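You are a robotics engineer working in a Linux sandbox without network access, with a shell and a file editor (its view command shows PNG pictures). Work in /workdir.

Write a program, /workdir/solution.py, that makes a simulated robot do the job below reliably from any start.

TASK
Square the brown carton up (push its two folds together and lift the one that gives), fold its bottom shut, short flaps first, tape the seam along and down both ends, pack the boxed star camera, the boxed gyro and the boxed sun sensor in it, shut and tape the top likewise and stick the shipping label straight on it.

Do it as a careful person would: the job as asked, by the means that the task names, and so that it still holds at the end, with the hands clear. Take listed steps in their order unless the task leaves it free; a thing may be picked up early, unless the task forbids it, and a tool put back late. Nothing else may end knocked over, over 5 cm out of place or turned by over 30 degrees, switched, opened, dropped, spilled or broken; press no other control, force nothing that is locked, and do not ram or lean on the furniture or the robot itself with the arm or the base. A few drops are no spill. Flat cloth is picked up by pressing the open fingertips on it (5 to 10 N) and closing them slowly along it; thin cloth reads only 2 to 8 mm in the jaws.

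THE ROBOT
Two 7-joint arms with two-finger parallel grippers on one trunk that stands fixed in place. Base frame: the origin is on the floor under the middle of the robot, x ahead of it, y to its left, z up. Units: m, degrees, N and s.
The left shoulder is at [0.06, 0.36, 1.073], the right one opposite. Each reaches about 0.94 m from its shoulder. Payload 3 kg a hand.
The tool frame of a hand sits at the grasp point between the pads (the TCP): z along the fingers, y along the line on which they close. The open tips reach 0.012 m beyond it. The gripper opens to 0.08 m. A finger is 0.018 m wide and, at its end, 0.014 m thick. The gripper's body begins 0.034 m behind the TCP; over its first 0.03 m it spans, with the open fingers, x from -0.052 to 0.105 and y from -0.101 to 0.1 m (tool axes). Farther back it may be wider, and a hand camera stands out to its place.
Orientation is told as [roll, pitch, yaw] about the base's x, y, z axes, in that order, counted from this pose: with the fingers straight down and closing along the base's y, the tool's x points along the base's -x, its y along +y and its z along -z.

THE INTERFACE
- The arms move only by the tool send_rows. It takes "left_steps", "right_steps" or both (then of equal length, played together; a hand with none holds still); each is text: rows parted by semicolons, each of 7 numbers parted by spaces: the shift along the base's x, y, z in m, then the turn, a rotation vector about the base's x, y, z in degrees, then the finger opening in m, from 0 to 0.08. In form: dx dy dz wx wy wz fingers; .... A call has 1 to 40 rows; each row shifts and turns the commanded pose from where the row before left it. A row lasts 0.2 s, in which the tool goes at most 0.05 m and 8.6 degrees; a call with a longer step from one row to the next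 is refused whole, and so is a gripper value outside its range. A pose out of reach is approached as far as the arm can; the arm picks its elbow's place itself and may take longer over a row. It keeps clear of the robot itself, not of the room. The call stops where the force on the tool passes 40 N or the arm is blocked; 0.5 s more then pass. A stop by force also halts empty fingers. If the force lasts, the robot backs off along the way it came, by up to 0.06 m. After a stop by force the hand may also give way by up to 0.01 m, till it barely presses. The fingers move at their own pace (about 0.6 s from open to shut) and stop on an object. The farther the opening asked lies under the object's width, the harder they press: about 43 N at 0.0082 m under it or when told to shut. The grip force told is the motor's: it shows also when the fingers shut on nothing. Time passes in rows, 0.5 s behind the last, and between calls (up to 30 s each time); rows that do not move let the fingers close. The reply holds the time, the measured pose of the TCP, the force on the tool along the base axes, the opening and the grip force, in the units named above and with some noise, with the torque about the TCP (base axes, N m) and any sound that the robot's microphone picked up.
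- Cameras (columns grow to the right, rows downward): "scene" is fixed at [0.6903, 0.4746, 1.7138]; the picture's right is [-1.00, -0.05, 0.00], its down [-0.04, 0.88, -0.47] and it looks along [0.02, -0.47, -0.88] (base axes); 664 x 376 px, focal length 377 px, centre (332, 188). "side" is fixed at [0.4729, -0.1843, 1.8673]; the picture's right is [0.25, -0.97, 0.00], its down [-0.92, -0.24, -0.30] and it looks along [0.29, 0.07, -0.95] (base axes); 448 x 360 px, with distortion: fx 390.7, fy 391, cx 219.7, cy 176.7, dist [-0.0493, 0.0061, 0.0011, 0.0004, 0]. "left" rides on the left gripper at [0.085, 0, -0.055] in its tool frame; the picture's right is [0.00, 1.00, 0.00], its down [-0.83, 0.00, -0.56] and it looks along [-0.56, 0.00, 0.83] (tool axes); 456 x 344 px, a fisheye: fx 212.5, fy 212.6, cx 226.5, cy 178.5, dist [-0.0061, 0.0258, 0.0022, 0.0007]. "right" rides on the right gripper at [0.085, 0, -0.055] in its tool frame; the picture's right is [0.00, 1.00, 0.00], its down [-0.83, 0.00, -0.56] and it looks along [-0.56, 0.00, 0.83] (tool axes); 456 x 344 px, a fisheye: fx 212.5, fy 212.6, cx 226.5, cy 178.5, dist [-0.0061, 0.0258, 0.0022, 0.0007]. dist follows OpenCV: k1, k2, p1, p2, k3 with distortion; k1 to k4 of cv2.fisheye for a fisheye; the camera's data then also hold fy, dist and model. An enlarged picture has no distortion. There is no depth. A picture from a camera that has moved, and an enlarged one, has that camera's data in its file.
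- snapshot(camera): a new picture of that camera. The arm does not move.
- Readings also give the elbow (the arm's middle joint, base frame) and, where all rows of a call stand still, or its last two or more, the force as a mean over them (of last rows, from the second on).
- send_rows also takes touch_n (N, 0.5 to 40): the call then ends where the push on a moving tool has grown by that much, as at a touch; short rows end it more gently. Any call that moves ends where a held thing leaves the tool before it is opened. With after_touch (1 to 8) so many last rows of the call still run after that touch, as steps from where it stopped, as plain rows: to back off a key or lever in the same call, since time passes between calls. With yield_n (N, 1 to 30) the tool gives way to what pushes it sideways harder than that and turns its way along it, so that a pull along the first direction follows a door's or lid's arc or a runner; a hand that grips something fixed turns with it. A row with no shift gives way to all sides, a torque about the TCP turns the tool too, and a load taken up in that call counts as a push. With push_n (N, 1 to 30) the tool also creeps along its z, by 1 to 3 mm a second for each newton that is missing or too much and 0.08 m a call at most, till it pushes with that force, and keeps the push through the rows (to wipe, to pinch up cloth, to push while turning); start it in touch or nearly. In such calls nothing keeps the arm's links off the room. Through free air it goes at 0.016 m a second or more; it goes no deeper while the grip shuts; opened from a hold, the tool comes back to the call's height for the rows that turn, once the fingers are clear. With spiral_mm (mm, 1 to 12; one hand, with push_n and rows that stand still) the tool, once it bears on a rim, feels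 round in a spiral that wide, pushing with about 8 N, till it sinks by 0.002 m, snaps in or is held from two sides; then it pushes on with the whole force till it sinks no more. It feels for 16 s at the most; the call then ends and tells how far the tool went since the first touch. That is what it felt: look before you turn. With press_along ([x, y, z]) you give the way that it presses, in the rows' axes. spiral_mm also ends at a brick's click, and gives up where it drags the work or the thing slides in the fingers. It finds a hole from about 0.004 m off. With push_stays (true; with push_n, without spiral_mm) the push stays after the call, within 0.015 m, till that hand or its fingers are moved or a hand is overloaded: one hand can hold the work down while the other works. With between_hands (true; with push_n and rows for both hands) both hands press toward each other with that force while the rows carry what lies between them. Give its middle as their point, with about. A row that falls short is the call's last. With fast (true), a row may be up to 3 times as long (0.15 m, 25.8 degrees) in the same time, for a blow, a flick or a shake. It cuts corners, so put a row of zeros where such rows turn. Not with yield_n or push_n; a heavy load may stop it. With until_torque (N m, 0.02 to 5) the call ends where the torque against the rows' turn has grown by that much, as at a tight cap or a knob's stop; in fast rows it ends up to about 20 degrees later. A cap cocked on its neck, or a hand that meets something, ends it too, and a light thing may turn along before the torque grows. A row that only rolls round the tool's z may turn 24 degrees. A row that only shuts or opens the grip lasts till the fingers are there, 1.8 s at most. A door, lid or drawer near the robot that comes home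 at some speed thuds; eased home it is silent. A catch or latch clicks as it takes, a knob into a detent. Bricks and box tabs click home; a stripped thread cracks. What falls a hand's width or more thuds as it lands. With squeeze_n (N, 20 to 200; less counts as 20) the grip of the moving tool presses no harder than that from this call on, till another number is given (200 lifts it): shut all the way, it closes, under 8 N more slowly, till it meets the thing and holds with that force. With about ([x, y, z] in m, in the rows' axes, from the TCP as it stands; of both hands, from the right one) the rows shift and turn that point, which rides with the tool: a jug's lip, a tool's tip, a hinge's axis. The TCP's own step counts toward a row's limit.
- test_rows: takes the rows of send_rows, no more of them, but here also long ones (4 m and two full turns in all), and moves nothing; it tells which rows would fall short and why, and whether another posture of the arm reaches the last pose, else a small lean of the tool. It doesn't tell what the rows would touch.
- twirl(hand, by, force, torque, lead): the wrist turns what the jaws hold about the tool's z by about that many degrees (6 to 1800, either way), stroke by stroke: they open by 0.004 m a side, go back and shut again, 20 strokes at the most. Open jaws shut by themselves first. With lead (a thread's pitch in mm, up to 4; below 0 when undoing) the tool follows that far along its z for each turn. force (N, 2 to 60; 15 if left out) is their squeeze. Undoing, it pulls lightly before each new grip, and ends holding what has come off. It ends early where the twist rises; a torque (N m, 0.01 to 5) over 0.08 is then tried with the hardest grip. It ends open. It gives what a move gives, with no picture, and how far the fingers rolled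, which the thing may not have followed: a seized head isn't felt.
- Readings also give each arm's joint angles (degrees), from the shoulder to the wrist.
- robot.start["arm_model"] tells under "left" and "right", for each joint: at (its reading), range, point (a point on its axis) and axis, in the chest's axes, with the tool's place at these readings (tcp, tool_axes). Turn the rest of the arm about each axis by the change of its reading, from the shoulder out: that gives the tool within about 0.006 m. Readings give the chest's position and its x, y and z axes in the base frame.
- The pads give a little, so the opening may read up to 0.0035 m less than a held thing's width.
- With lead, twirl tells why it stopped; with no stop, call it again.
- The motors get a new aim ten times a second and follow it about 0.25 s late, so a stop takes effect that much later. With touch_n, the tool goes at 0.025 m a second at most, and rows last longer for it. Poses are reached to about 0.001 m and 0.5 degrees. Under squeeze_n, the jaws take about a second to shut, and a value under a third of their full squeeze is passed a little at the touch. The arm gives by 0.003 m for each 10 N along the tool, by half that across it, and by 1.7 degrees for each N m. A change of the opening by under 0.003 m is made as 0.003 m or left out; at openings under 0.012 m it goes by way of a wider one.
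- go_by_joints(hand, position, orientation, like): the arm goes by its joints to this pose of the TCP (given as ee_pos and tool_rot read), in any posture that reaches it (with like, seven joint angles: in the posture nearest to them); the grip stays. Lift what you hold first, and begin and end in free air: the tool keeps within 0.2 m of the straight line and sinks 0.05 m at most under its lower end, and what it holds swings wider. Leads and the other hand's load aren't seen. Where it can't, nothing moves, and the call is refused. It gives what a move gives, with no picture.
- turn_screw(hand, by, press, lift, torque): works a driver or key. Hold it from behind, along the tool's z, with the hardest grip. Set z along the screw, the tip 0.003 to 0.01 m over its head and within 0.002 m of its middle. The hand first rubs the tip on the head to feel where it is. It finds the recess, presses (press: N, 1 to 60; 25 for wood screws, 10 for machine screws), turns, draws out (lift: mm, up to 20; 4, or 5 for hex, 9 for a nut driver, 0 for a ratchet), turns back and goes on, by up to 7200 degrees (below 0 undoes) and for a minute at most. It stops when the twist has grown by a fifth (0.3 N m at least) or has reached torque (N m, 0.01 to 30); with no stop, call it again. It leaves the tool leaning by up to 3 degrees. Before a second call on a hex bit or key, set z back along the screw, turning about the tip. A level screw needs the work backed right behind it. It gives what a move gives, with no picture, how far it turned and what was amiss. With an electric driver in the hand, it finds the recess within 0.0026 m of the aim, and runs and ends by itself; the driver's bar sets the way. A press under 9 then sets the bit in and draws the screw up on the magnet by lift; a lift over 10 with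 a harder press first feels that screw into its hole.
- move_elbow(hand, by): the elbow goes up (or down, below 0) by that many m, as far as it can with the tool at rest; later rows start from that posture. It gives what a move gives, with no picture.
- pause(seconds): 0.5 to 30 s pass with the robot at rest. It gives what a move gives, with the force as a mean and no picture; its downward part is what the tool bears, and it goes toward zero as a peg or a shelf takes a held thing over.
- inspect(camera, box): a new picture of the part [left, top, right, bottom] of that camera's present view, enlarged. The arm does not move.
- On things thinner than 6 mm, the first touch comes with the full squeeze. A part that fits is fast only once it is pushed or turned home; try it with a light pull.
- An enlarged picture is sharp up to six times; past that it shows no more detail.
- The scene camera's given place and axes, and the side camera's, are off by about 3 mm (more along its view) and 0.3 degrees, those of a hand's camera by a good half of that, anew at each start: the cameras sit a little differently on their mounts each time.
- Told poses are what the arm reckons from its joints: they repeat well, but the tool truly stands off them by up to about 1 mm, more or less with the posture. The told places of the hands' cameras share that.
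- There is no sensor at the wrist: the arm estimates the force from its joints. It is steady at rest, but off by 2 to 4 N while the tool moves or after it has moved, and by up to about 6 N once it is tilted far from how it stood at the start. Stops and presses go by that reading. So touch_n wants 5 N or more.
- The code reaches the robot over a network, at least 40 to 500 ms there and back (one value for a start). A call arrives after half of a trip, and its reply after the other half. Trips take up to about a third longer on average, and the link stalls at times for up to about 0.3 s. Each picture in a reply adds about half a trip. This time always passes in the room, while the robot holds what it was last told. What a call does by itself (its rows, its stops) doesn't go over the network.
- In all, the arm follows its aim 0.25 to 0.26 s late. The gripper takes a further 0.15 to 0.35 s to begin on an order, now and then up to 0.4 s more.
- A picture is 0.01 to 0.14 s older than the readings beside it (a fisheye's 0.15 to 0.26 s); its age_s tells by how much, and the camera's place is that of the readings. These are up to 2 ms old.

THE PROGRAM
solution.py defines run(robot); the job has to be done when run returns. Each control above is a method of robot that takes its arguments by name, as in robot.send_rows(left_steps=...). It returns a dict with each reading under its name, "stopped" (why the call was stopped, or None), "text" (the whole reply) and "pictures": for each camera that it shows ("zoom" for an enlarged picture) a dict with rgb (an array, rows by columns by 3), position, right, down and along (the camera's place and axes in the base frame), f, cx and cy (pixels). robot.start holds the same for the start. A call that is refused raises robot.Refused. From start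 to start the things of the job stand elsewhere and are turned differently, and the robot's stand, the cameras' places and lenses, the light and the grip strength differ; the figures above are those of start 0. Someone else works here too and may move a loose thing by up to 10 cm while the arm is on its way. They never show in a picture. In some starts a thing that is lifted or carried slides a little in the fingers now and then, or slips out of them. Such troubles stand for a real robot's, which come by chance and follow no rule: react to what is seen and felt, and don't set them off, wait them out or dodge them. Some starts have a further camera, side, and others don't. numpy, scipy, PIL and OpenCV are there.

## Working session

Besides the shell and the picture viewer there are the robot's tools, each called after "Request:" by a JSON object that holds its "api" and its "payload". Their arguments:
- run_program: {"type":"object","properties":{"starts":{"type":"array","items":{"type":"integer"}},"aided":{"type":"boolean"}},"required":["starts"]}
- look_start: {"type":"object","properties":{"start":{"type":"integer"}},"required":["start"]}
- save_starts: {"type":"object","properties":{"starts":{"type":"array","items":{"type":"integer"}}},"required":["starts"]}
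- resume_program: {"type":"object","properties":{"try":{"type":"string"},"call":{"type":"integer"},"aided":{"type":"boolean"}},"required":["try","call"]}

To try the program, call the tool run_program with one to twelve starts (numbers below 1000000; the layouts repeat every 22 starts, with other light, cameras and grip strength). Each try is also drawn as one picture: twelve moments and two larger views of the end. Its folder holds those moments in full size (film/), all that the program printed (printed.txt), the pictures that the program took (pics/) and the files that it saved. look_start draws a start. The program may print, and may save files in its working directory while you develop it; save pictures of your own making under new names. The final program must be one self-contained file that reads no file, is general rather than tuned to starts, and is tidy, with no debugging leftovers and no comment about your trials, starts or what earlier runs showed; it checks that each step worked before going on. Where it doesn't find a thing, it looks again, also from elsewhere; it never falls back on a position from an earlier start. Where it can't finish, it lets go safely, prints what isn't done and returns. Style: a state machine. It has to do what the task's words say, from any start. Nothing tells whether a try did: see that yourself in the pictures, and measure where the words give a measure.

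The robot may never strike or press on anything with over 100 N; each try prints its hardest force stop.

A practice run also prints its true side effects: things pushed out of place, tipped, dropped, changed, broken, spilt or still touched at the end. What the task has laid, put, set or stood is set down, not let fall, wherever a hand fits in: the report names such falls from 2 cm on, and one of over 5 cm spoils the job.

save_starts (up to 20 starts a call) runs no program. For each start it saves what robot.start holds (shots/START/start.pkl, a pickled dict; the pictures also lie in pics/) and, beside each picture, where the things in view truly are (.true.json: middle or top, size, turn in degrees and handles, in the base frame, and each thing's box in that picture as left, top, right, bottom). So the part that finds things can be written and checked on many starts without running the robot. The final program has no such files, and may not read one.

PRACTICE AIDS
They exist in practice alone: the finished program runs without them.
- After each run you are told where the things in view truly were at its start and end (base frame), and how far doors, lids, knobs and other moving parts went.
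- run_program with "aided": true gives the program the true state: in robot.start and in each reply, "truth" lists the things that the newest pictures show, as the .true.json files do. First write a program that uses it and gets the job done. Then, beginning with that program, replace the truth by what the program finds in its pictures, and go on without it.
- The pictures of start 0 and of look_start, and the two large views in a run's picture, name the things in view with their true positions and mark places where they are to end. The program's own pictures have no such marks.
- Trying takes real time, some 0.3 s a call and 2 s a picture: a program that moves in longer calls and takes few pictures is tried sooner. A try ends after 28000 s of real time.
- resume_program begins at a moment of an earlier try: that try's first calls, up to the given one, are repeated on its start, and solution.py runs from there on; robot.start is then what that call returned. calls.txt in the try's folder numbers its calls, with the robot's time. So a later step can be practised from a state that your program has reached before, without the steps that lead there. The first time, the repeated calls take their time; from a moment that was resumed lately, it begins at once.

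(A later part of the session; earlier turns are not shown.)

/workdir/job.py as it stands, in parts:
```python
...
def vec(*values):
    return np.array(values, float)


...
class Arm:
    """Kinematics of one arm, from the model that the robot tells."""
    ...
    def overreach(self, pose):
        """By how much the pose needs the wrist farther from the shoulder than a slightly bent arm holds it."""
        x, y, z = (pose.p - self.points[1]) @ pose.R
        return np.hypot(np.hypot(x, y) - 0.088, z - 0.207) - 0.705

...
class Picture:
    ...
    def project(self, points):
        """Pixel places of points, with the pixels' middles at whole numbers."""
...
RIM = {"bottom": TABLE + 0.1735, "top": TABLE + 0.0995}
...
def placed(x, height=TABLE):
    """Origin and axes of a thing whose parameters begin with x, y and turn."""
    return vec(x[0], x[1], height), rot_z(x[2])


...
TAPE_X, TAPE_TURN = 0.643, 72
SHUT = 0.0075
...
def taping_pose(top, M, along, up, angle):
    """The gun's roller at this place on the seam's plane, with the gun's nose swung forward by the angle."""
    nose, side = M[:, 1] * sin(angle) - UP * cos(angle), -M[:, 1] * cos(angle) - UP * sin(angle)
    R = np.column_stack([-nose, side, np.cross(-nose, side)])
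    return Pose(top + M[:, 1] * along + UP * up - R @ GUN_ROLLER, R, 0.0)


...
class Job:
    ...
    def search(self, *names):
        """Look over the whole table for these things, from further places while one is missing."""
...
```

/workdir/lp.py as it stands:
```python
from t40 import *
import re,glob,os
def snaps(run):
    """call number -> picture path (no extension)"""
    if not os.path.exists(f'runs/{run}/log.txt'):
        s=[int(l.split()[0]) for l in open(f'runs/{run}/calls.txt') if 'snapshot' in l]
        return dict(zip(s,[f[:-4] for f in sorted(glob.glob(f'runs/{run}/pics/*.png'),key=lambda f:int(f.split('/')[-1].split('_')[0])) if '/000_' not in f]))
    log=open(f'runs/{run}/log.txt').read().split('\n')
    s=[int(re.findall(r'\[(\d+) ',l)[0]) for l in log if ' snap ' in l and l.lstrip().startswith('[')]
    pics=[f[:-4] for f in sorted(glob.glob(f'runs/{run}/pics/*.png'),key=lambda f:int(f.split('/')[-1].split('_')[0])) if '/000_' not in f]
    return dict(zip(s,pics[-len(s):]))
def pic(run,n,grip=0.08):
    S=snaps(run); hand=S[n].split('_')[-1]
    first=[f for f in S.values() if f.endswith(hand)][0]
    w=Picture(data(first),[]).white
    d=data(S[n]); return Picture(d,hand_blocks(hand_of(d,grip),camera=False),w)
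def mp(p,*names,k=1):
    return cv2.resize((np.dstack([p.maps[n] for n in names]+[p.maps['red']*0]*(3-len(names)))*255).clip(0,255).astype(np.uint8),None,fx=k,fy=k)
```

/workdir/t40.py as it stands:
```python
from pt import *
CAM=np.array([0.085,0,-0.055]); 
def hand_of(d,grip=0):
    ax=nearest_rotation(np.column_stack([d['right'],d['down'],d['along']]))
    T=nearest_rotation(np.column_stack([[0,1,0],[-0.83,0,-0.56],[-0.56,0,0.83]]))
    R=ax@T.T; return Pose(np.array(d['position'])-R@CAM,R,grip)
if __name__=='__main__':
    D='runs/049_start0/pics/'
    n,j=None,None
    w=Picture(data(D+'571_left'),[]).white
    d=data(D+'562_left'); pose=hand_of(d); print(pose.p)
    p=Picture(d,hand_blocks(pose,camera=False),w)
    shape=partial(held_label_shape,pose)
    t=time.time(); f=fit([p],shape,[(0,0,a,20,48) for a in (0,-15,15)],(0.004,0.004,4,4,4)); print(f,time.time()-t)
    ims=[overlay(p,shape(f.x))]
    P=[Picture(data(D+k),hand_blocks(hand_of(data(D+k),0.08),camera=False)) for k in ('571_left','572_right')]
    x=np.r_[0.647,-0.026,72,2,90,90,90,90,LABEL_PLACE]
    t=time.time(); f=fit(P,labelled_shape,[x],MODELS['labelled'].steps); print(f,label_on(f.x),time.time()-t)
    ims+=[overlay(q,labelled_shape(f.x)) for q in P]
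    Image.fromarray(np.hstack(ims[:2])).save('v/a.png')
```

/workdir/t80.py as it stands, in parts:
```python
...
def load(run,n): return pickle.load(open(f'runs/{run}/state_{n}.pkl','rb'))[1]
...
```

View /workdir/v/a.png

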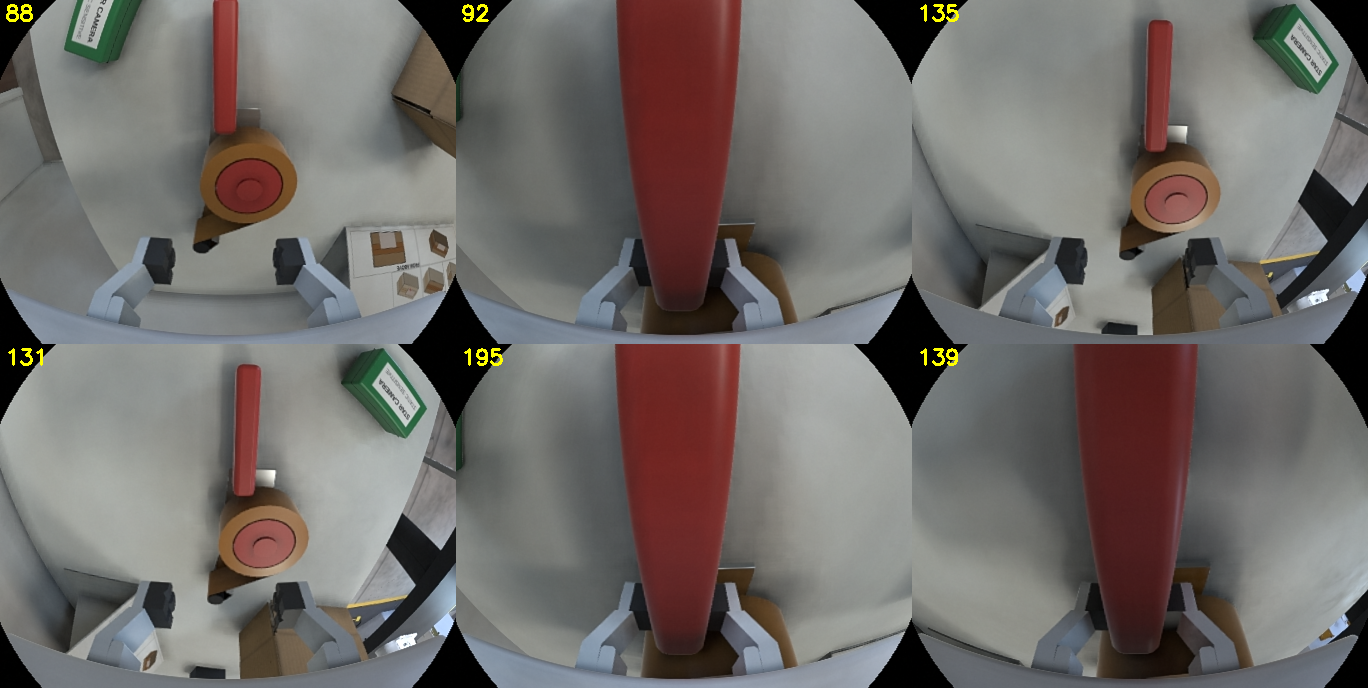

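```bash
cd /workdir; cat > t86.py <<'E'
from lp import *
import sys
def over(run,n,x,form='bottom',k=2):
    S=snaps(run); p=pic(run,n,0.022); im=cv2.resize(cv2.imread(S[n]+'.png'),None,fx=k,fy=k,interpolation=cv2.INTER_CUBIC)
    top,M=placed(x,RIM[form]+0.006)
    for z in (top[2],TABLE):
        c=[np.r_[(top+M[:,0]*a*(HALF_WIDTH+CARD)+M[:,1]*b*(HALF_LENGTH+CARD))[:2],z] for a,b in ((1,1),(1,-1),(-1,-1),(-1,1),(1,1))]
        P=np.vstack([np.linspace(a,b,20) for a,b in zip(c,c[1:])])
        for u in p.project(P): cv2.circle(im,tuple(((u+0.5)*k).astype(int)),1,(0,255,255),-1)
    return im[200:,:700]
a=over('078_start453',144,vec(0.6509,-0.0167,68.8)); b=over('078_start452',107,vec(0.6461,-0.0232,70.06))
cv2.imwrite('v/a.png',np.hstack([a,b]))
E
python3 t86.py
```

```text
(no output)
```

View /workdir/v/a.png

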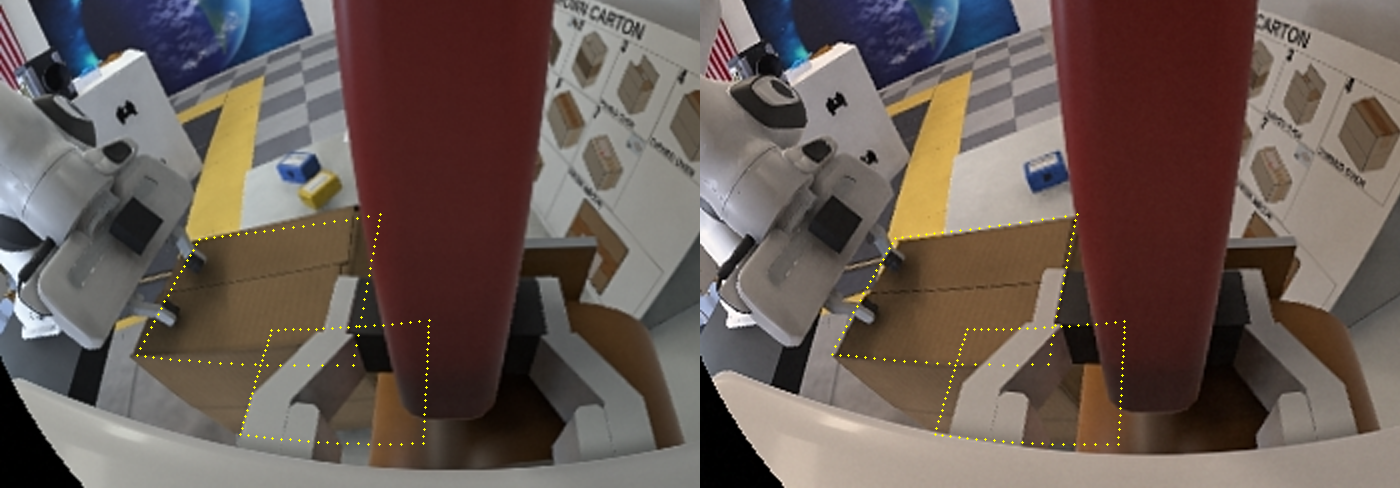

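```bash
cd /workdir; sed -n '/    def finish/,/def gun_fits/p' src/6_job.py;  sed -n '/def move_gun/,/def make_room/p' src/6_job.py; sed -n '/^def run/,$p' src/6_job.py
```

```text
    def finish(self):
        for _ in range(3):
            try:
                self.free_hands()
                if self.body.holds("left"):
                    self.travel({"left": laying(label_on(np.r_[self.carton, LABEL_PLACE]), 48, 38, 0.01)})
                    self.body.let_go("left", 0.03)
                self.travel({hand: self.parked(hand) for hand in HANDS})
                break
            except (Trouble, self.body.robot.Refused) as trouble:
                print(f"finish: {trouble}")
        if self.to_do:
            print("Not done:", ", ".join(self.to_do))
        return "done"


def run(robot):
    Job(robot).run()
    def move_gun(self, spot):
        if not self.grasp:
            self.reach_for_gun()
            self.take_gun()
            self.lift()
        self.put_on_table(spot, gun_grip(spot, 0.05))

    def gun_slip(self):
        """How the gun has sunk and turned between the pads; None if far. A short slide along it does not show."""
        slip = self.handle.slip(*self.body.look("right"))
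        if slip is None or abs(slip[0]) > 0.015:
            return None
        slip[0] = 0
        return np.zeros(3) if is_small(slip, 0.004, 2.5) else slip

    def way_cost(self, hand, way, obstacles):
        """How tight and how far away these poses are; infinite where the hand has no room or reach."""
        overreach = max(map(self.body.arms[hand].overreach, way))
        if overreach > 0.006:
            return np.inf
        points = hand_points(way)
        room = min(clearance(points, obstacles), points[:, 2].min() - TABLE + 0.004)
        return 400 * max(0, 0.015 - room) + 80 * max(0, overreach + 0.02) if room > 0.005 else np.inf

    def way_strain(self, hand, way, obstacles):
        """How awkward the arm's posture is in the last of these poses; infinite where it has none, or no room."""
        arm = self.body.arms[hand]
        q = arm.posture(way[-1])
        if q is None or arm.follow(q, [shifted(way[-1], UP * 0.09)]) is None:
            return np.inf
        ends = q, arm.follow(q, way[::-1])
        if any(end is None or arm.link_clearance(end, obstacles) < 0 for end in ends):
            return np.inf
        return arm.strain(q)

    def best_way(self, options, obstacles):
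        """Of these (choice, hand, poses, unease), the choice with the most room and the easiest posture, if any."""
        costs = [unease + self.way_cost(hand, way, obstacles) for _, hand, way, unease in options]
        best, least = None, np.inf
        for i in np.argsort(costs)[:30]:
            choice, hand, way, _ = options[i]
            if costs[i] < least and (cost := costs[i] + self.way_strain(hand, way, obstacles)) < least:
                best, least = choice, cost
        return best

    def best_grip(self, name, grips, obstacles):
        x = self.places[name]
        return self.best_way([(grip, grip.hand, grip.way(name, x), grip.unease(name, x)) for grip in grips], obstacles)

    def take_box(self, name, grips):
        """Pick a box up by the best of these grips, and return that grip; None if none will do."""
        for _ in range(3):
            grip = self.best_grip(name, grips, self.obstacles(name))
            if grip is None:
                return None
            self.travel({OTHER[grip.hand]: self.parked(OTHER[grip.hand])})
            self.travel({grip.hand: shifted(grip.way(name, self.places[name])[-1], UP * 0.09)})
            if self.still_there(name, self.body.look(grip.hand)):
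                x = self.places[name]
                self.take(name, grip.hand, grip.way(name, x), grip.pose(name, x), grip.width(name, x))
                self.lift()
                return grip
        raise Trouble(f"the {name} keeps moving")

    def parked(self, hand):
        """The hand's present pose if that is high up on its own side, else one that is."""
        aim = self.body.aim[hand]
        if aim.p[2] > 1.04 and SIDE[hand] * aim.p[1] > 0.36:
            return aim
        return Pose(vec(0.55, SIDE[hand] * 0.42, 1.1), FINGERS_DOWN, OPEN)

    def move_box_aside(self, name, needed):
        """Set a box down clear of the needed room and easy to pick up; draw it nearer if it cannot be gripped."""
        grip = self.take_box(name, moving_grips(name, self.places[name]))
        if grip is None:
            return self.draw_box(name)
        self.put_box_down(grip, self.grasp.place[3], needed)

    def put_box_down(self, grip, stance, needed):
        name, here = self.grasp.name, self.body.aim[grip.hand].p
        obstacles, options, outermost = self.obstacles(), [], min(self.edges[grip.hand] - 0.045, 0.59)
        for x, y in itertools.product(np.arange(0.58, 0.79, 0.04), np.arange(outermost, 0.2, -0.035)):
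            spot = box_place(x, y * SIDE[grip.hand], 0, stance)
            footprint = turning_room(spot)[:2 * len(CIRCLE)]
            room = min(clearance(footprint, obstacles) - 0.02,
                       np.linalg.norm(needed - placed(spot)[0] - UP * 0.02, axis=1).min() - 0.07)
            options.append((min(room, 0.02) - 0.03 * np.linalg.norm(spot[:2] - here[:2]), spot))
        now = heading(self.body.aim[grip.hand].R[:, 0]) - grip.turn

        def easy(hold):
            way = hold.hand, hold.way(name, spot), obstacles
            return self.way_cost(*way) < leeway and self.way_strain(*way) < 3 + leeway

        for leeway, (_, spot) in itertools.product((1, 5), sorted(options, key=lambda option: -option[0])[:20]):
            for turn in sorted(range(0, 360, 45), key=lambda turn: abs(wrap(turn - now))):
                spot[2] = turn
                if easy(grip) and any(map(easy, packing_grips(name) if stance == FLAT else tumbling_grips(name, spot))):
                    return self.put_on_table(spot, grip.pose(name, spot))
        raise Trouble(f"there is no room for the {name}")

    # ------------------------------------------------------------ states: getting ready

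    def survey(self):
        pictures = self.search(*LOOSE_THINGS, "flat", "leaflet")
        self.edges = {hand: table_reach(p, SIDE[hand], self.obstacles()) for hand, p in zip(HANDS, pictures)}
        return "make_room"

    def choose_spots(self):
        """Where to work on the carton and where to tape it, clear of the feeder and of the gun's own place."""
        feeder = self.blocks("label feeder")
        self.work_y, self.upend_y = (
            max(np.arange(-0.06, 0.021, 0.01), key=lambda y: min(clearance(room + LEFT * y, feeder), 0.02) + 0.05 * y)
            for room in (squaring_room(0), upending_room(0)))
        home = self.gun_places()[0]
        gun = np.vstack([hand_points([gun_grip(home, 0.05)]), skin(gun_blocks(home), 0.03)])

        def room_at(y):
            x = vec(TAPE_X, y, TAPE_TURN, 0, 90, 90, 90, 90)
            carton = standing_blocks("top", x)
            far_hand = hand_points([taping_pose(*placed(x, RIM["top"]), -0.14, -0.05, 12)])
            return min(clearance(gun, carton), clearance(skin(feeder), carton) - 0.08,
                       clearance(far_hand, self.blocks("leaflet")), 0.03) - 0.05 * abs(y + 0.03)

        self.tape_y = max(np.arange(-0.05, 0.031, 0.01), key=room_at)

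    def work_room(self):
        room = [upending_room(self.upend_y), turning_room((TAPE_X, self.tape_y, 0)), turning_room(PACKING_PLACE)]
        if self.form == "flat":
            room += [squaring_room(self.work_y), sliding_room(self.carton, self.work_y)]
        return np.vstack(room)

    def needed_room(self):
        return np.vstack([self.work_room()] + [self.gun_room(x) for x in self.gun_places()])

    def gun_places(self):
        """Where the gun belongs and where it lies."""
        return [x for x in (self.gun_home, self.places["tape gun"]) if x is not None]

    @staticmethod
    def gun_room(x):
        return np.vstack([skin(gun_blocks(x), 0.03), low_points(solo("right", gun_grip(x, 0.05)))])

    def gun_spot(self):
        """The nearest place for the gun that is out of the work's way, if possible without moving a box."""
        gun, arm = self.places["tape gun"], self.body.arms["right"]
        room = self.work_room()
        room = room[room[:, 1] < self.work_y - 0.1]
        if clearance(room, gun_blocks(gun)) > 0.008:
            return gun

        def cost(x):
            points = self.gun_room(x)
            boxes_there = sum(clearance(points, self.blocks(name)) < 0.012 for name in BOXES)
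            return np.linalg.norm(x[:2] - gun[:2]) + 0.15 * boxes_there

        spots = [vec(x, y, turn, FLAT) for x in np.arange(0.68, 0.81, 0.03)
                 for y in np.arange(0.075 - self.edges["right"], gun[1], 0.02) for turn in {0, gun[2]}]
        for x in sorted(spots, key=cost):
            if clearance(room, gun_blocks(x)) > 0.02 and arm.posture(shifted(gun_grip(x, 0.05), UP * 0.16)) is not None:
                return x
        raise Trouble("there is no room to work")

    def better_moved_now(self, name):
        """Whether a box can be gripped now, but not for packing once the carton stands open."""
        open_carton = standing_blocks("top", vec(*PACKING_PLACE, 0, 0, 0, -35, -35))
        later = self.blocks(*self.places.keys() - {name}) + open_carton
        return (self.best_grip(name, packing_grips(name), later) is None
                and self.best_grip(name, moving_grips(name, self.places[name]), self.obstacles(name)) is not None)

    def make_room(self):
def run(robot):
    Job(robot).run()
```

```bash
cd /workdir; sed -n 1,56p src/6_job.py; sed -n '/def fit_carton/,/def take(/p' src/6_job.py; sed -n 14,76p src/4_body.py
```

```text
# ---------------------------------------------------------------- the job

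Grasp = namedtuple("Grasp", "name hand place pose")

SURVEY_PLACES = [{"left": vec(0.67, 0.27, 1.1), "right": vec(0.67, -0.22, 1.1)},
                 {"left": vec(0.62, 0.45, 1.15), "right": vec(0.62, -0.45, 1.15)},
                 {"left": vec(0.72, 0.15, 1.12), "right": vec(0.72, -0.15, 1.12)}]
WATCH_EYES = [{"left": vec(-0.12, 0.3, 0.44), "right": vec(-0.12, -0.3, 0.44)},
              {"left": vec(0.04, 0.34, 0.42), "right": vec(0.04, -0.34, 0.42)}]
CLOSE_EYES = [vec(-0.12, 0.2, 0.25), vec(-0.1, -0.06, 0.28)]
TAPE_EYES = {"left": vec(-0.25, 0.2, 0.16), "right": vec(0.16, -0.24, 0.12)}


def moved(a, b, period=360):
    return np.linalg.norm(a[:2] - b[:2]) > 0.012 or abs(wrap(a[2] - b[2], period)) > 8


def is_small(slip, shift, turn):
    return np.hypot(*slip[:2]) < shift and abs(slip[2]) < turn


class Job:
    """Each state is a method that returns the name of the next one. After a trouble, recover leads back to the work."""

    ATTEMPTS = defaultdict(lambda: 8, set_right=16)
    RESUMED_AT = {"square_up": "check_squared", "tip_over": "check_tipped", "lay_label": "check_laid"}

    def __init__(self, robot):
        self.body = Body(robot)
        self.state, self.interrupted, self.visits, self.tapings = "survey", None, Counter(), Counter()
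        self.to_do = ["squaring", "bottom", *PACKING, "top", "label"]
        self.places, self.edges, self.fallen, self.ruled_out = {}, {}, set(), {}
        self.form, self.carton = "flat", None
        self.work_y = self.tape_y = self.upend_y = self.gun_home = self.gun_rest = self.grasp = self.handle = None

    def run(self):
        while self.state != "done":
            self.step()

    def step(self):
        stage = self.state, self.form, len(self.to_do)
        self.visits[stage] += 1
        state = self.state if self.visits[stage] <= self.ATTEMPTS[self.state] else "finish"
        try:
            self.state = getattr(self, state)()
        except (Trouble, self.body.robot.Refused) as trouble:
            print(f"{state}: {trouble}")
            self.visits[stage] += 2 * isinstance(trouble, Knock)
            if state not in ("recover", "set_right"):
                self.interrupted = self.RESUMED_AT.get(state, state)
            self.state = "recover"

    # ------------------------------------------------------------ looking

    def fit_carton(self, pictures, form, x, wide=False):
        guesses = [x] + ([np.r_[x[:4], 20, 20, x[6:]], np.r_[x[:6], 10, 10]] if form in RIM else [])
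        if wide:
            changes = [(*shift, 0) for shift in itertools.product((-0.06, 0, 0.06), repeat=2)]
            changes += [(0, 0, turn) for turn in (-60, -30, 30, 60)]
            guesses = [np.r_[x[:3] + change, x[3:]] for change in changes]
        return find(form, pictures, self.blocks("tape gun", "label feeder"), self.blocks("leaflet"), guesses)

    def see_carton(self, *options):
        """Look at the carton and note how it stands: as it was last seen, or as one of these (form, parameters)."""
        options = [(form, np.array(x, float)) for form, x in options] or [(self.form, self.carton)]
        foot = placed(options[0][1])[0]
        for eyes in WATCH_EYES:
            goals = {hand: looking(foot + eye, foot + UP * 0.1) for hand, eye in eyes.items()}
            pictures = self.look_from(goals, MODELS[options[0][0]].blocks(options[0][1]))
            for wide, (form, x) in itertools.product((False, True), options):
                found = self.fit_carton(pictures, form, x, wide)
                if found is not None:
                    self.form, self.carton = form, found
                    return pictures
        raise Trouble("the carton does not stand as it should")

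    def rim(self, above=0.0):
        return placed(self.carton, RIM[self.form] + above)

    # ------------------------------------------------------------ picking up and setting down

    def take(self, name, hand, way, pose, width):


def solo(hand, *poses):
    return [{hand: pose} for pose in poses]


def both_shifted(step, up=0.0, outward=0.0):
    return {hand: shifted(pose, UP * up + LEFT * SIDE[hand] * outward) for hand, pose in step.items()}


class Body:
    """The robot. A step of a move gives a pose for one hand or for both."""

    ROW_TIME = 0.2
    SAFE_HEIGHT = 1.07

    def __init__(self, robot):
        self.robot, self.readings = robot, dict(robot.start)
        self.arms = {hand: Arm(robot.start, hand) for hand in HANDS}
        self.aim = {hand: gripping(self.pose(hand), OPEN) for hand in HANDS}
        self.load = {hand: np.empty((0, 3)) for hand in HANDS}
        self.white, self.heard, self.squeeze = {}, "", FULL_SQUEEZE

    def pose(self, hand):
        turn = Rotation.from_euler("xyz", self.readings[hand + "_tool_rot"], degrees=True).as_matrix()
        return Pose(vec(*self.readings[hand + "_ee_pos"]), turn @ FINGERS_DOWN, self.readings[hand + "_grip_width"])

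    def joints(self, hand):
        return vec(*self.readings[hand + "_joint angles"])

    def force(self, hand):
        return vec(*self.readings[hand + "_force"])

    def blocks(self, hand):
        return hand_blocks(self.pose(hand)) + self.arms[hand].link_blocks(self.joints(hand))

    def wait(self, seconds):
        self.readings.update(self.robot.pause(seconds=seconds))

    def look(self, *hands):
        return [self.picture(hand, self.robot.snapshot(camera=hand)["pictures"][hand]) for hand in hands]

    def picture(self, hand, data):
        picture = Picture(data, hand_blocks(self.pose(hand), camera=False) + self.blocks(OTHER[hand]),
                          self.white.get(hand))
        self.white[hand] = picture.white
        return picture

    def move(self, steps, speed=0.24, spin=42, dwell=0, touch=None, squeeze=FULL_SQUEEZE):
        """Go straight from step to step. With touch, tell whether a push of that many newtons ended the move."""
        paths = {hand: [self.aim[hand]] for hand in HANDS if any(hand in step for step in steps)}
        for step in steps:
            ends = {hand: step.get(hand, path[-1]) for hand, path in paths.items()}
            n = max(strides(paths[h][-1], ends[h], speed * self.ROW_TIME, spin * self.ROW_TIME) for h in paths)
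            for hand, path in paths.items():
                path += divided(path[-1], ends[hand], n)
        for path in paths.values():
            path += path[-1:] * dwell
        for first in range(0, len(path) - 1, 40):
            if self.send({hand: path[first:first + 41] for hand, path in paths.items()}, touch, squeeze):
                return True
        return False
```

```bash
cd /workdir; sed -n '/    def free_hands/,/def gun_fits/p' src/6_job.py; sed -n '/def gun_is_handy/,/^$/p' src/6_job.py;  sed -n 88,177p src/4_body.py
```

```text
    def free_hands(self):
        """Draw the hands back, and set a box or the gun down where it was taken from, unless it is lost."""
        body, grasp = self.body, self.grasp
        body.wait(1)
        if grasp and body.pose(grasp.hand).grip < 0.012:
            body.let_go(grasp.hand, 0.0)
            self.fallen.add(grasp.name)
            self.grasp = None
        body.back_off()
        if self.grasp:
            self.travel({OTHER[grasp.hand]: self.parked(OTHER[grasp.hand])})
            self.put_on_table(grasp.place, grasp.pose)

    def recover(self):
        """Free the hands and see where things are now."""
        self.free_hands()
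        if self.form == "flat" and self.interrupted != "check_squared":
            self.interrupted = "survey"
        elif not self.interrupted.startswith("check"):
            self.see_carton()
        name = self.to_do[0]
        if self.interrupted == "pack" and name in BOXES and name not in self.places and self.is_in_carton(name):
            self.fallen.discard(name)
            self.interrupted = self.after_packing(name)
        if "top" in self.to_do:
            self.search("tape gun", *(name for name in BOXES if name in self.to_do))
            if self.edges and not self.gun_is_handy(self.places["tape gun"]):
                self.fallen.add("tape gun")
        return "set_right"

    def set_right(self):
        """Take one step toward having a fallen thing lie flat and within reach; with none left, go on with the work."""
        if not self.fallen:
            return self.interrupted
        name = min(self.fallen)
        x = self.examine(name)
        if name in BOXES and is_propped(x):
            self.move_box_aside(name, self.needed_room())
        elif x[3] == FLAT and (name in BOXES or self.gun_is_handy(x)):
            self.fallen.remove(name)
        elif name in BOXES:
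            self.tumble(name)
        elif x[3] == UPSIDE_DOWN and (plan := self.flip_plan(x)):
            self.flip_gun(*plan)
        elif x[3] >= ON_ROLL and (plan := self.topple_plan(x)):
            self.topple_gun(x, *plan)
        else:
            self.draw_gun(x)
        return "set_right"

    def examine(self, name):
        """Look at a fallen thing from two sides, to tell how it lies."""
        at = placed(self.places[name], TABLE + 0.03)[0]
        hand = "left" if at[1] > 0.05 else "right"
        self.travel({OTHER[hand]: self.parked(OTHER[hand])})
        pictures = [self.look_from({hand: looking(at + eye * (1, SIDE[hand], 1), at)})[0] for eye in CLOSE_EYES]
        x = self.locate(name, pictures, self.places[name])
        if x is None:
            raise Trouble(f"cannot tell how the {name} lies")
        self.places[name] = x
        return x

    def tumble(self, name):
        """Tip a box on by a quarter turn, or else bring it where there is room for that."""
        grips, needed = tumbling_grips(name, self.places[name]), self.needed_room()
        grip = self.take_box(name, grips)
        if grip is None:
            return self.move_box_aside(name, needed)
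        if self.grasp.place[3] == ON_SIDE:
            return self.put_box_down(grips[grip], ON_END, needed)
        self.put_box_down(grips[grip], FLAT, needed)

    def gun_is_handy(self, x):
        way = "right", [shifted(gun_grip(x, 0.05), UP * 0.005)], self.obstacles("tape gun")
        return self.way_cost(*way) < np.inf and self.way_strain(*way) < 10

    def gun_fits(self, x, room):
    def gun_is_handy(self, x):
        way = "right", [shifted(gun_grip(x, 0.05), UP * 0.005)], self.obstacles("tape gun")
        return self.way_cost(*way) < np.inf and self.way_strain(*way) < 10

    def send(self, paths, touch, squeeze):
        def row(hand, a, b):
            grip = 0 if self.holds(hand) else b.grip
            return " ".join(f"{v:.5f}" for v in (*(b.p - a.p), *rot_vector(b.R @ a.R.T), grip))

        rows = {hand + "_steps": "; ".join(map(partial(row, hand), path, path[1:])) for hand, path in paths.items()}
        limits = {"touch_n": touch, "squeeze_n": squeeze if squeeze != self.squeeze else None}
        reply = self.robot.send_rows(**rows, **{name: limit for name, limit in limits.items() if limit})
        self.squeeze = squeeze
        self.readings.update(reply)
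        self.heard = " ".join(line for line in reply["text"].splitlines() if line.startswith("heard"))
        self.aim.update({hand: path[-1] for hand, path in paths.items()})
        short = any(np.linalg.norm(self.pose(hand).p - self.aim[hand].p) > 0.025 for hand in paths)
        if not reply["stopped"] and not short:
            return False
        self.aim = {hand: gripping(self.pose(hand), self.aim[hand].grip) for hand in HANDS}
        if touch and "as much as was asked" in (reply["stopped"] or ""):
            return True
        raise trouble_from(reply["stopped"] or "a pose is out of reach")

    def set_grip(self, hand, grip):
        self.move(solo(hand, gripping(self.aim[hand], grip)), dwell=3)

    def let_go(self, hand, opening):
        self.load[hand] = np.empty((0, 3))
        self.set_grip(hand, opening)

    def back_off(self):
        """Free the hands from whatever they touch and raise them. A hand that holds something goes straight up."""
        for hand in HANDS:
            if not self.holds(hand):
                self.set_grip(hand, min(self.pose(hand).grip + 0.015, OPEN))
        self.move([{hand: shifted(aim, UP * 0.025 - aim.R[:, 2] * (0 if self.holds(hand) else 0.02))
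                    for hand, aim in self.aim.items()}], speed=0.05)
        self.move([{hand: self.arms[hand].lifted(aim, self.SAFE_HEIGHT) for hand, aim in self.aim.items()}], speed=0.12)

    def go_by_joints(self, hand, pose, like, splits=3):
        """Go to the pose in a posture like this one; in two legs where the tool would dip or the robot finds no way."""
        arm = self.arms[hand]
        postures = np.linspace(self.joints(hand), like, 13)
        heights = [arm.forward(q)[0][2] for q in postures]
        level = min(heights[0], heights[-1])
        if splits < 2 or min(heights) > level - 0.03:
            try:
                return self.swing_to(hand, pose, like)
            except self.robot.Refused:
                if not splits:
                    raise
        self.go_by_joints(hand, arm.lifted(Pose(*arm.forward(postures[6])[:2], 0), level), postures[6], splits - 1)
        self.go_by_joints(hand, pose, like, splits - 1)

    def swing_to(self, hand, pose, like):
        angles = Rotation.from_matrix(pose.R @ FINGERS_DOWN).as_euler("xyz", degrees=True)
        reply = self.robot.go_by_joints(hand=hand, position=pose.p.tolist(), orientation=angles.tolist(),
                                        like=[float(a) for a in like])
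        self.readings.update(reply)
        arrived = not reply["stopped"] and strides(self.pose(hand), pose, 0.004, 2) == 1
        self.aim[hand] = gripping(pose if arrived else self.pose(hand), self.aim[hand].grip)
        if reply["stopped"]:
            raise trouble_from(reply["stopped"])

    def swept(self, hand, poses):
        return np.vstack([hand_points(poses)] + [pose.p + self.load[hand] @ pose.R.T for pose in poses])

    def route(self, hand, goal, obstacles):
        """Three poses that lead to the goal, as low as is clear of the obstacles."""
        start, arm = self.aim[hand], self.arms[hand]
        needed = min(0.03, clearance(self.swept(hand, [start, goal]), obstacles)) - 0.004
        for height in (0, 0.92, 0.97, 1.02, 1.07, 1.12):
            route = [arm.lifted(start, height), arm.lifted(goal, height), goal]
            if clearance(self.swept(hand, densely([start, *route])), obstacles) >= needed:
                break
        return route

    def low_route(self, hand, goal, obstacles):
        """Poses that carry a thing to the goal, no higher over the table and the obstacles than it has to be."""
        start, arm = self.aim[hand], self.arms[hand]
        way, overreach = densely([start, goal], 0.035, 12), max(map(arm.overreach, (start, goal)))

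        def over(pose, up):
            return arm.drawn_in(shifted(pose, UP * up), overreach)

        def is_clear(pose):
            points = self.swept(hand, [pose])
            return points[:, 2].min() > TABLE + 0.035 and clearance(points, obstacles) > 0.025

        ups = [next((up for up in np.arange(0, 0.3, 0.012) if is_clear(over(pose, up))), 0.3) for pose in way]
        return [over(pose, max(up - 0.03 * max(abs(i - j) - 1, 0) for j, up in enumerate(ups)))
                for i, pose in enumerate(way)] + [goal]
```

```bash
cd /workdir; cat >> t86.py <<'E'
def over2(n):
    run='078_start453'; x=vec(0.6509,-0.0167,68.8); k=1.5
    S=snaps(run); p=pic(run,n,0.022); im=cv2.resize(cv2.imread(S[n]+'.png'),None,fx=k,fy=k,interpolation=cv2.INTER_CUBIC)
    top,M=placed(x,RIM['bottom'])
    for z in (top[2],TABLE):
        c=[np.r_[(top+M[:,0]*a*(HALF_WIDTH+CARD)+M[:,1]*b*(HALF_LENGTH+CARD))[:2],z] for a,b in ((1,1),(1,-1),(-1,-1),(-1,1),(1,1))]
        P=np.vstack([np.linspace(a,b,20) for a,b in zip(c,c[1:])])
        for u in p.project(P): cv2.circle(im,tuple(((u+0.5)*k).astype(int)),1,(0,255,255),-1)
    cv2.putText(im,str(n),(5,20),0,0.7,(0,255,255),2)
    return im
I=[over2(n) for n in (113,129,131,135)]
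cv2.imwrite('v/a.png',np.vstack([np.hstack(I[:2]),np.hstack(I[2:])]))
E
python3 t86.py
```

```text
(no output)
```

View /workdir/v/a.png

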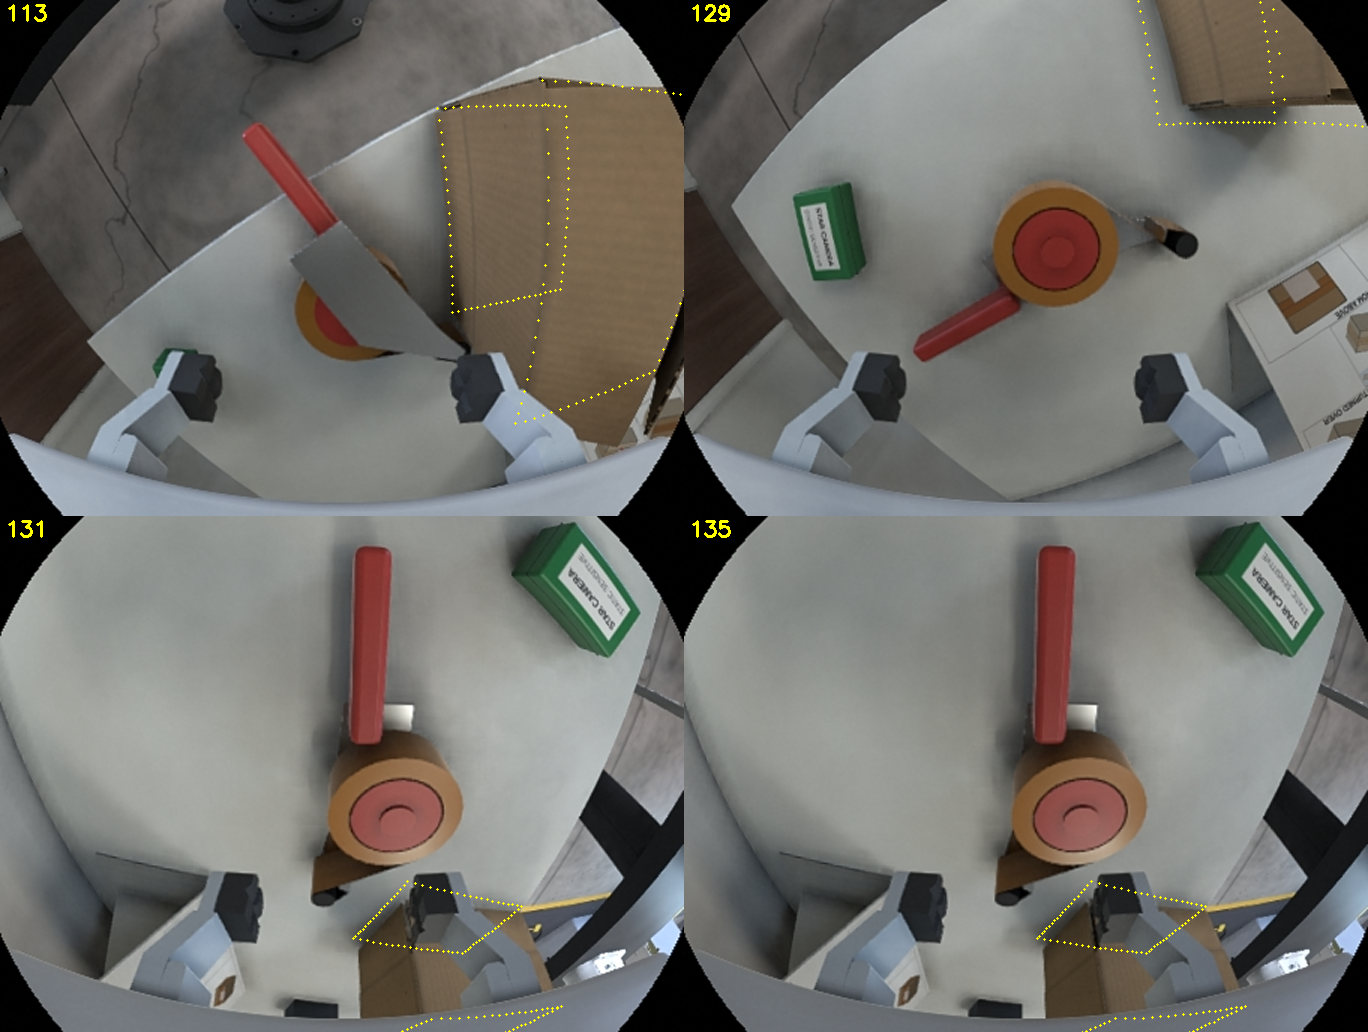

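```bash
cd /workdir; cat > t87.py <<'E'
import re,glob
from collections import Counter
C=Counter(); dev=[]
for f in sorted(glob.glob('runs/0[67]*/log.txt')):
    L=open(f).read().split('\n'); last=None
    for i,l in enumerate(L):
        m=re.search(r'find (bottom|top): \[([^\]]*)\]',l)
        if m: last=[float(v) for v in m[2].split()]
        if l.startswith('STATE tape '):
            seg=[]
            for k in L[i+1:]:
                if k.startswith('STATE'): break
                seg.append(k)
            j=[n for n,k in enumerate(seg) if 'slip tape gun' in k]
            if last: dev.append((round(last[0],3),round(last[2],1),f[5:-8]))
            if not j: continue
            rest=[k for k in seg[j[0]+1:] if not k.startswith(' truth')]
            lines=[]; 
            for k in rest:
                m=re.search(r'tape:(\d+)',k)
                if k.startswith(' [') and m: lines.append([int(m[1]),''])
                elif 'heard' in k and lines: lines[-1][1]=k
            if len(lines)<8: continue
            first=lines[0][0]; far=[x for x in lines if x[0]<=first+5]
            key=''.join('r' if 'rip' in h else '-' for _,h in far); C[key]+=1
            if 'r' not in key: print(f,key)
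print(C.most_common())
print(sorted(dev)[:3],sorted(dev)[-6:]); dev.sort(key=lambda d:d[1]); print(dev[:4],dev[-12:])
E
python3 t87.py; grep -n "^TAPE_\|^RIM\|^PACKING_PLACE\|^WORK_X" src/*.py; cat > t88.py <<'E'
from job import *
import pickle
for n in (0,1,6,13):
  start=pickle.load(open(f'shots/{n}/start.pkl','rb')); arm=Arm(start,'right')
  for form in RIM:
    print(n,form,[round(1000*arm.overreach(taping_pose(*placed(vec(TAPE_X+dx,y,t),RIM[form]+SHUT),-0.147,-0.05,12))) for dx,y,t in ((0,-0.03,70),(0,0.01,70),(0.015,0.01,70),(0,0.01,77),(0.015,0.02,77),(0.014,0.014,85))])
E
python3 t88.py
```

```text
runs/078_start453/log.txt ---------
[('-rrr', 45), ('-r---r', 18), ('-r-r-r', 13), ('-rr-r', 6), ('-r-rr', 5), ('--r-r-r', 2), ('-----r', 1), ('--r---', 1), ('-rr-----', 1), ('-rr---r', 1), ('-r--r-r', 1), ('--r-----r', 1), ('-r-----r', 1), ('-rr--r', 1), ('-r--r----', 1), ('--rrr', 1), ('---------', 1)]
[(0.641, 70.8, '067_start23'), (0.641, 71.8, '078_start454'), (0.642, 70.2, '062_start15')] [(0.665, 85.2, '078_start453'), (0.665, 85.2, '078_start453'), (0.671, 74.2, '062_start17'), (0.672, 74.2, '062_start17'), (0.674, 76.2, '062_start17'), (0.68, 77.2, '062_start17')]
[(0.653, 65.2, '062_start7'), (0.651, 66.8, '062_start7'), (0.647, 66.9, '073_start122'), (0.654, 67.0, '062_start18')] [(0.65, 72.2, '067_start33'), (0.651, 72.5, '077_start241'), (0.645, 72.9, '067_start23'), (0.671, 74.2, '062_start17'), (0.672, 74.2, '062_start17'), (0.674, 76.2, '062_start17'), (0.68, 77.2, '062_start17'), (0.665, 85.2, '078_start453'), (0.664, 85.2, '078_start453'), (0.665, 85.2, '078_start453'), (0.665, 85.2, '078_start453'), (0.664, 85.8, '078_start453')]
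src/3_things.py:10:RIM = {"bottom": TABLE + 0.1735, "top": TABLE + 0.0995}
src/5_paths.py:5:WORK_X = 0.66
src/5_paths.py:6:PACKING_PLACE = vec(0.625, 0, 0)
src/5_paths.py:7:TAPE_X, TAPE_TURN = 0.643, 72
src/6_job.py:13:TAPE_EYES = {"left": vec(-0.25, 0.2, 0.16), "right": vec(0.16, -0.24, 0.12)}
0 bottom [-64, -57, -42, -27, -11, 20]
0 top [-57, -50, -36, -21, -4, 27]
1 bottom [-64, -57, -43, -28, -11, 20]
1 top [-57, -50, -36, -21, -4, 27]
6 bottom [-64, -57, -42, -27, -11, 21]
6 top [-57, -50, -36, -21, -4, 27]
13 bottom [-64, -57, -43, -28, -11, 20]
13 top [-57, -50, -36, -21, -4, 27]
```

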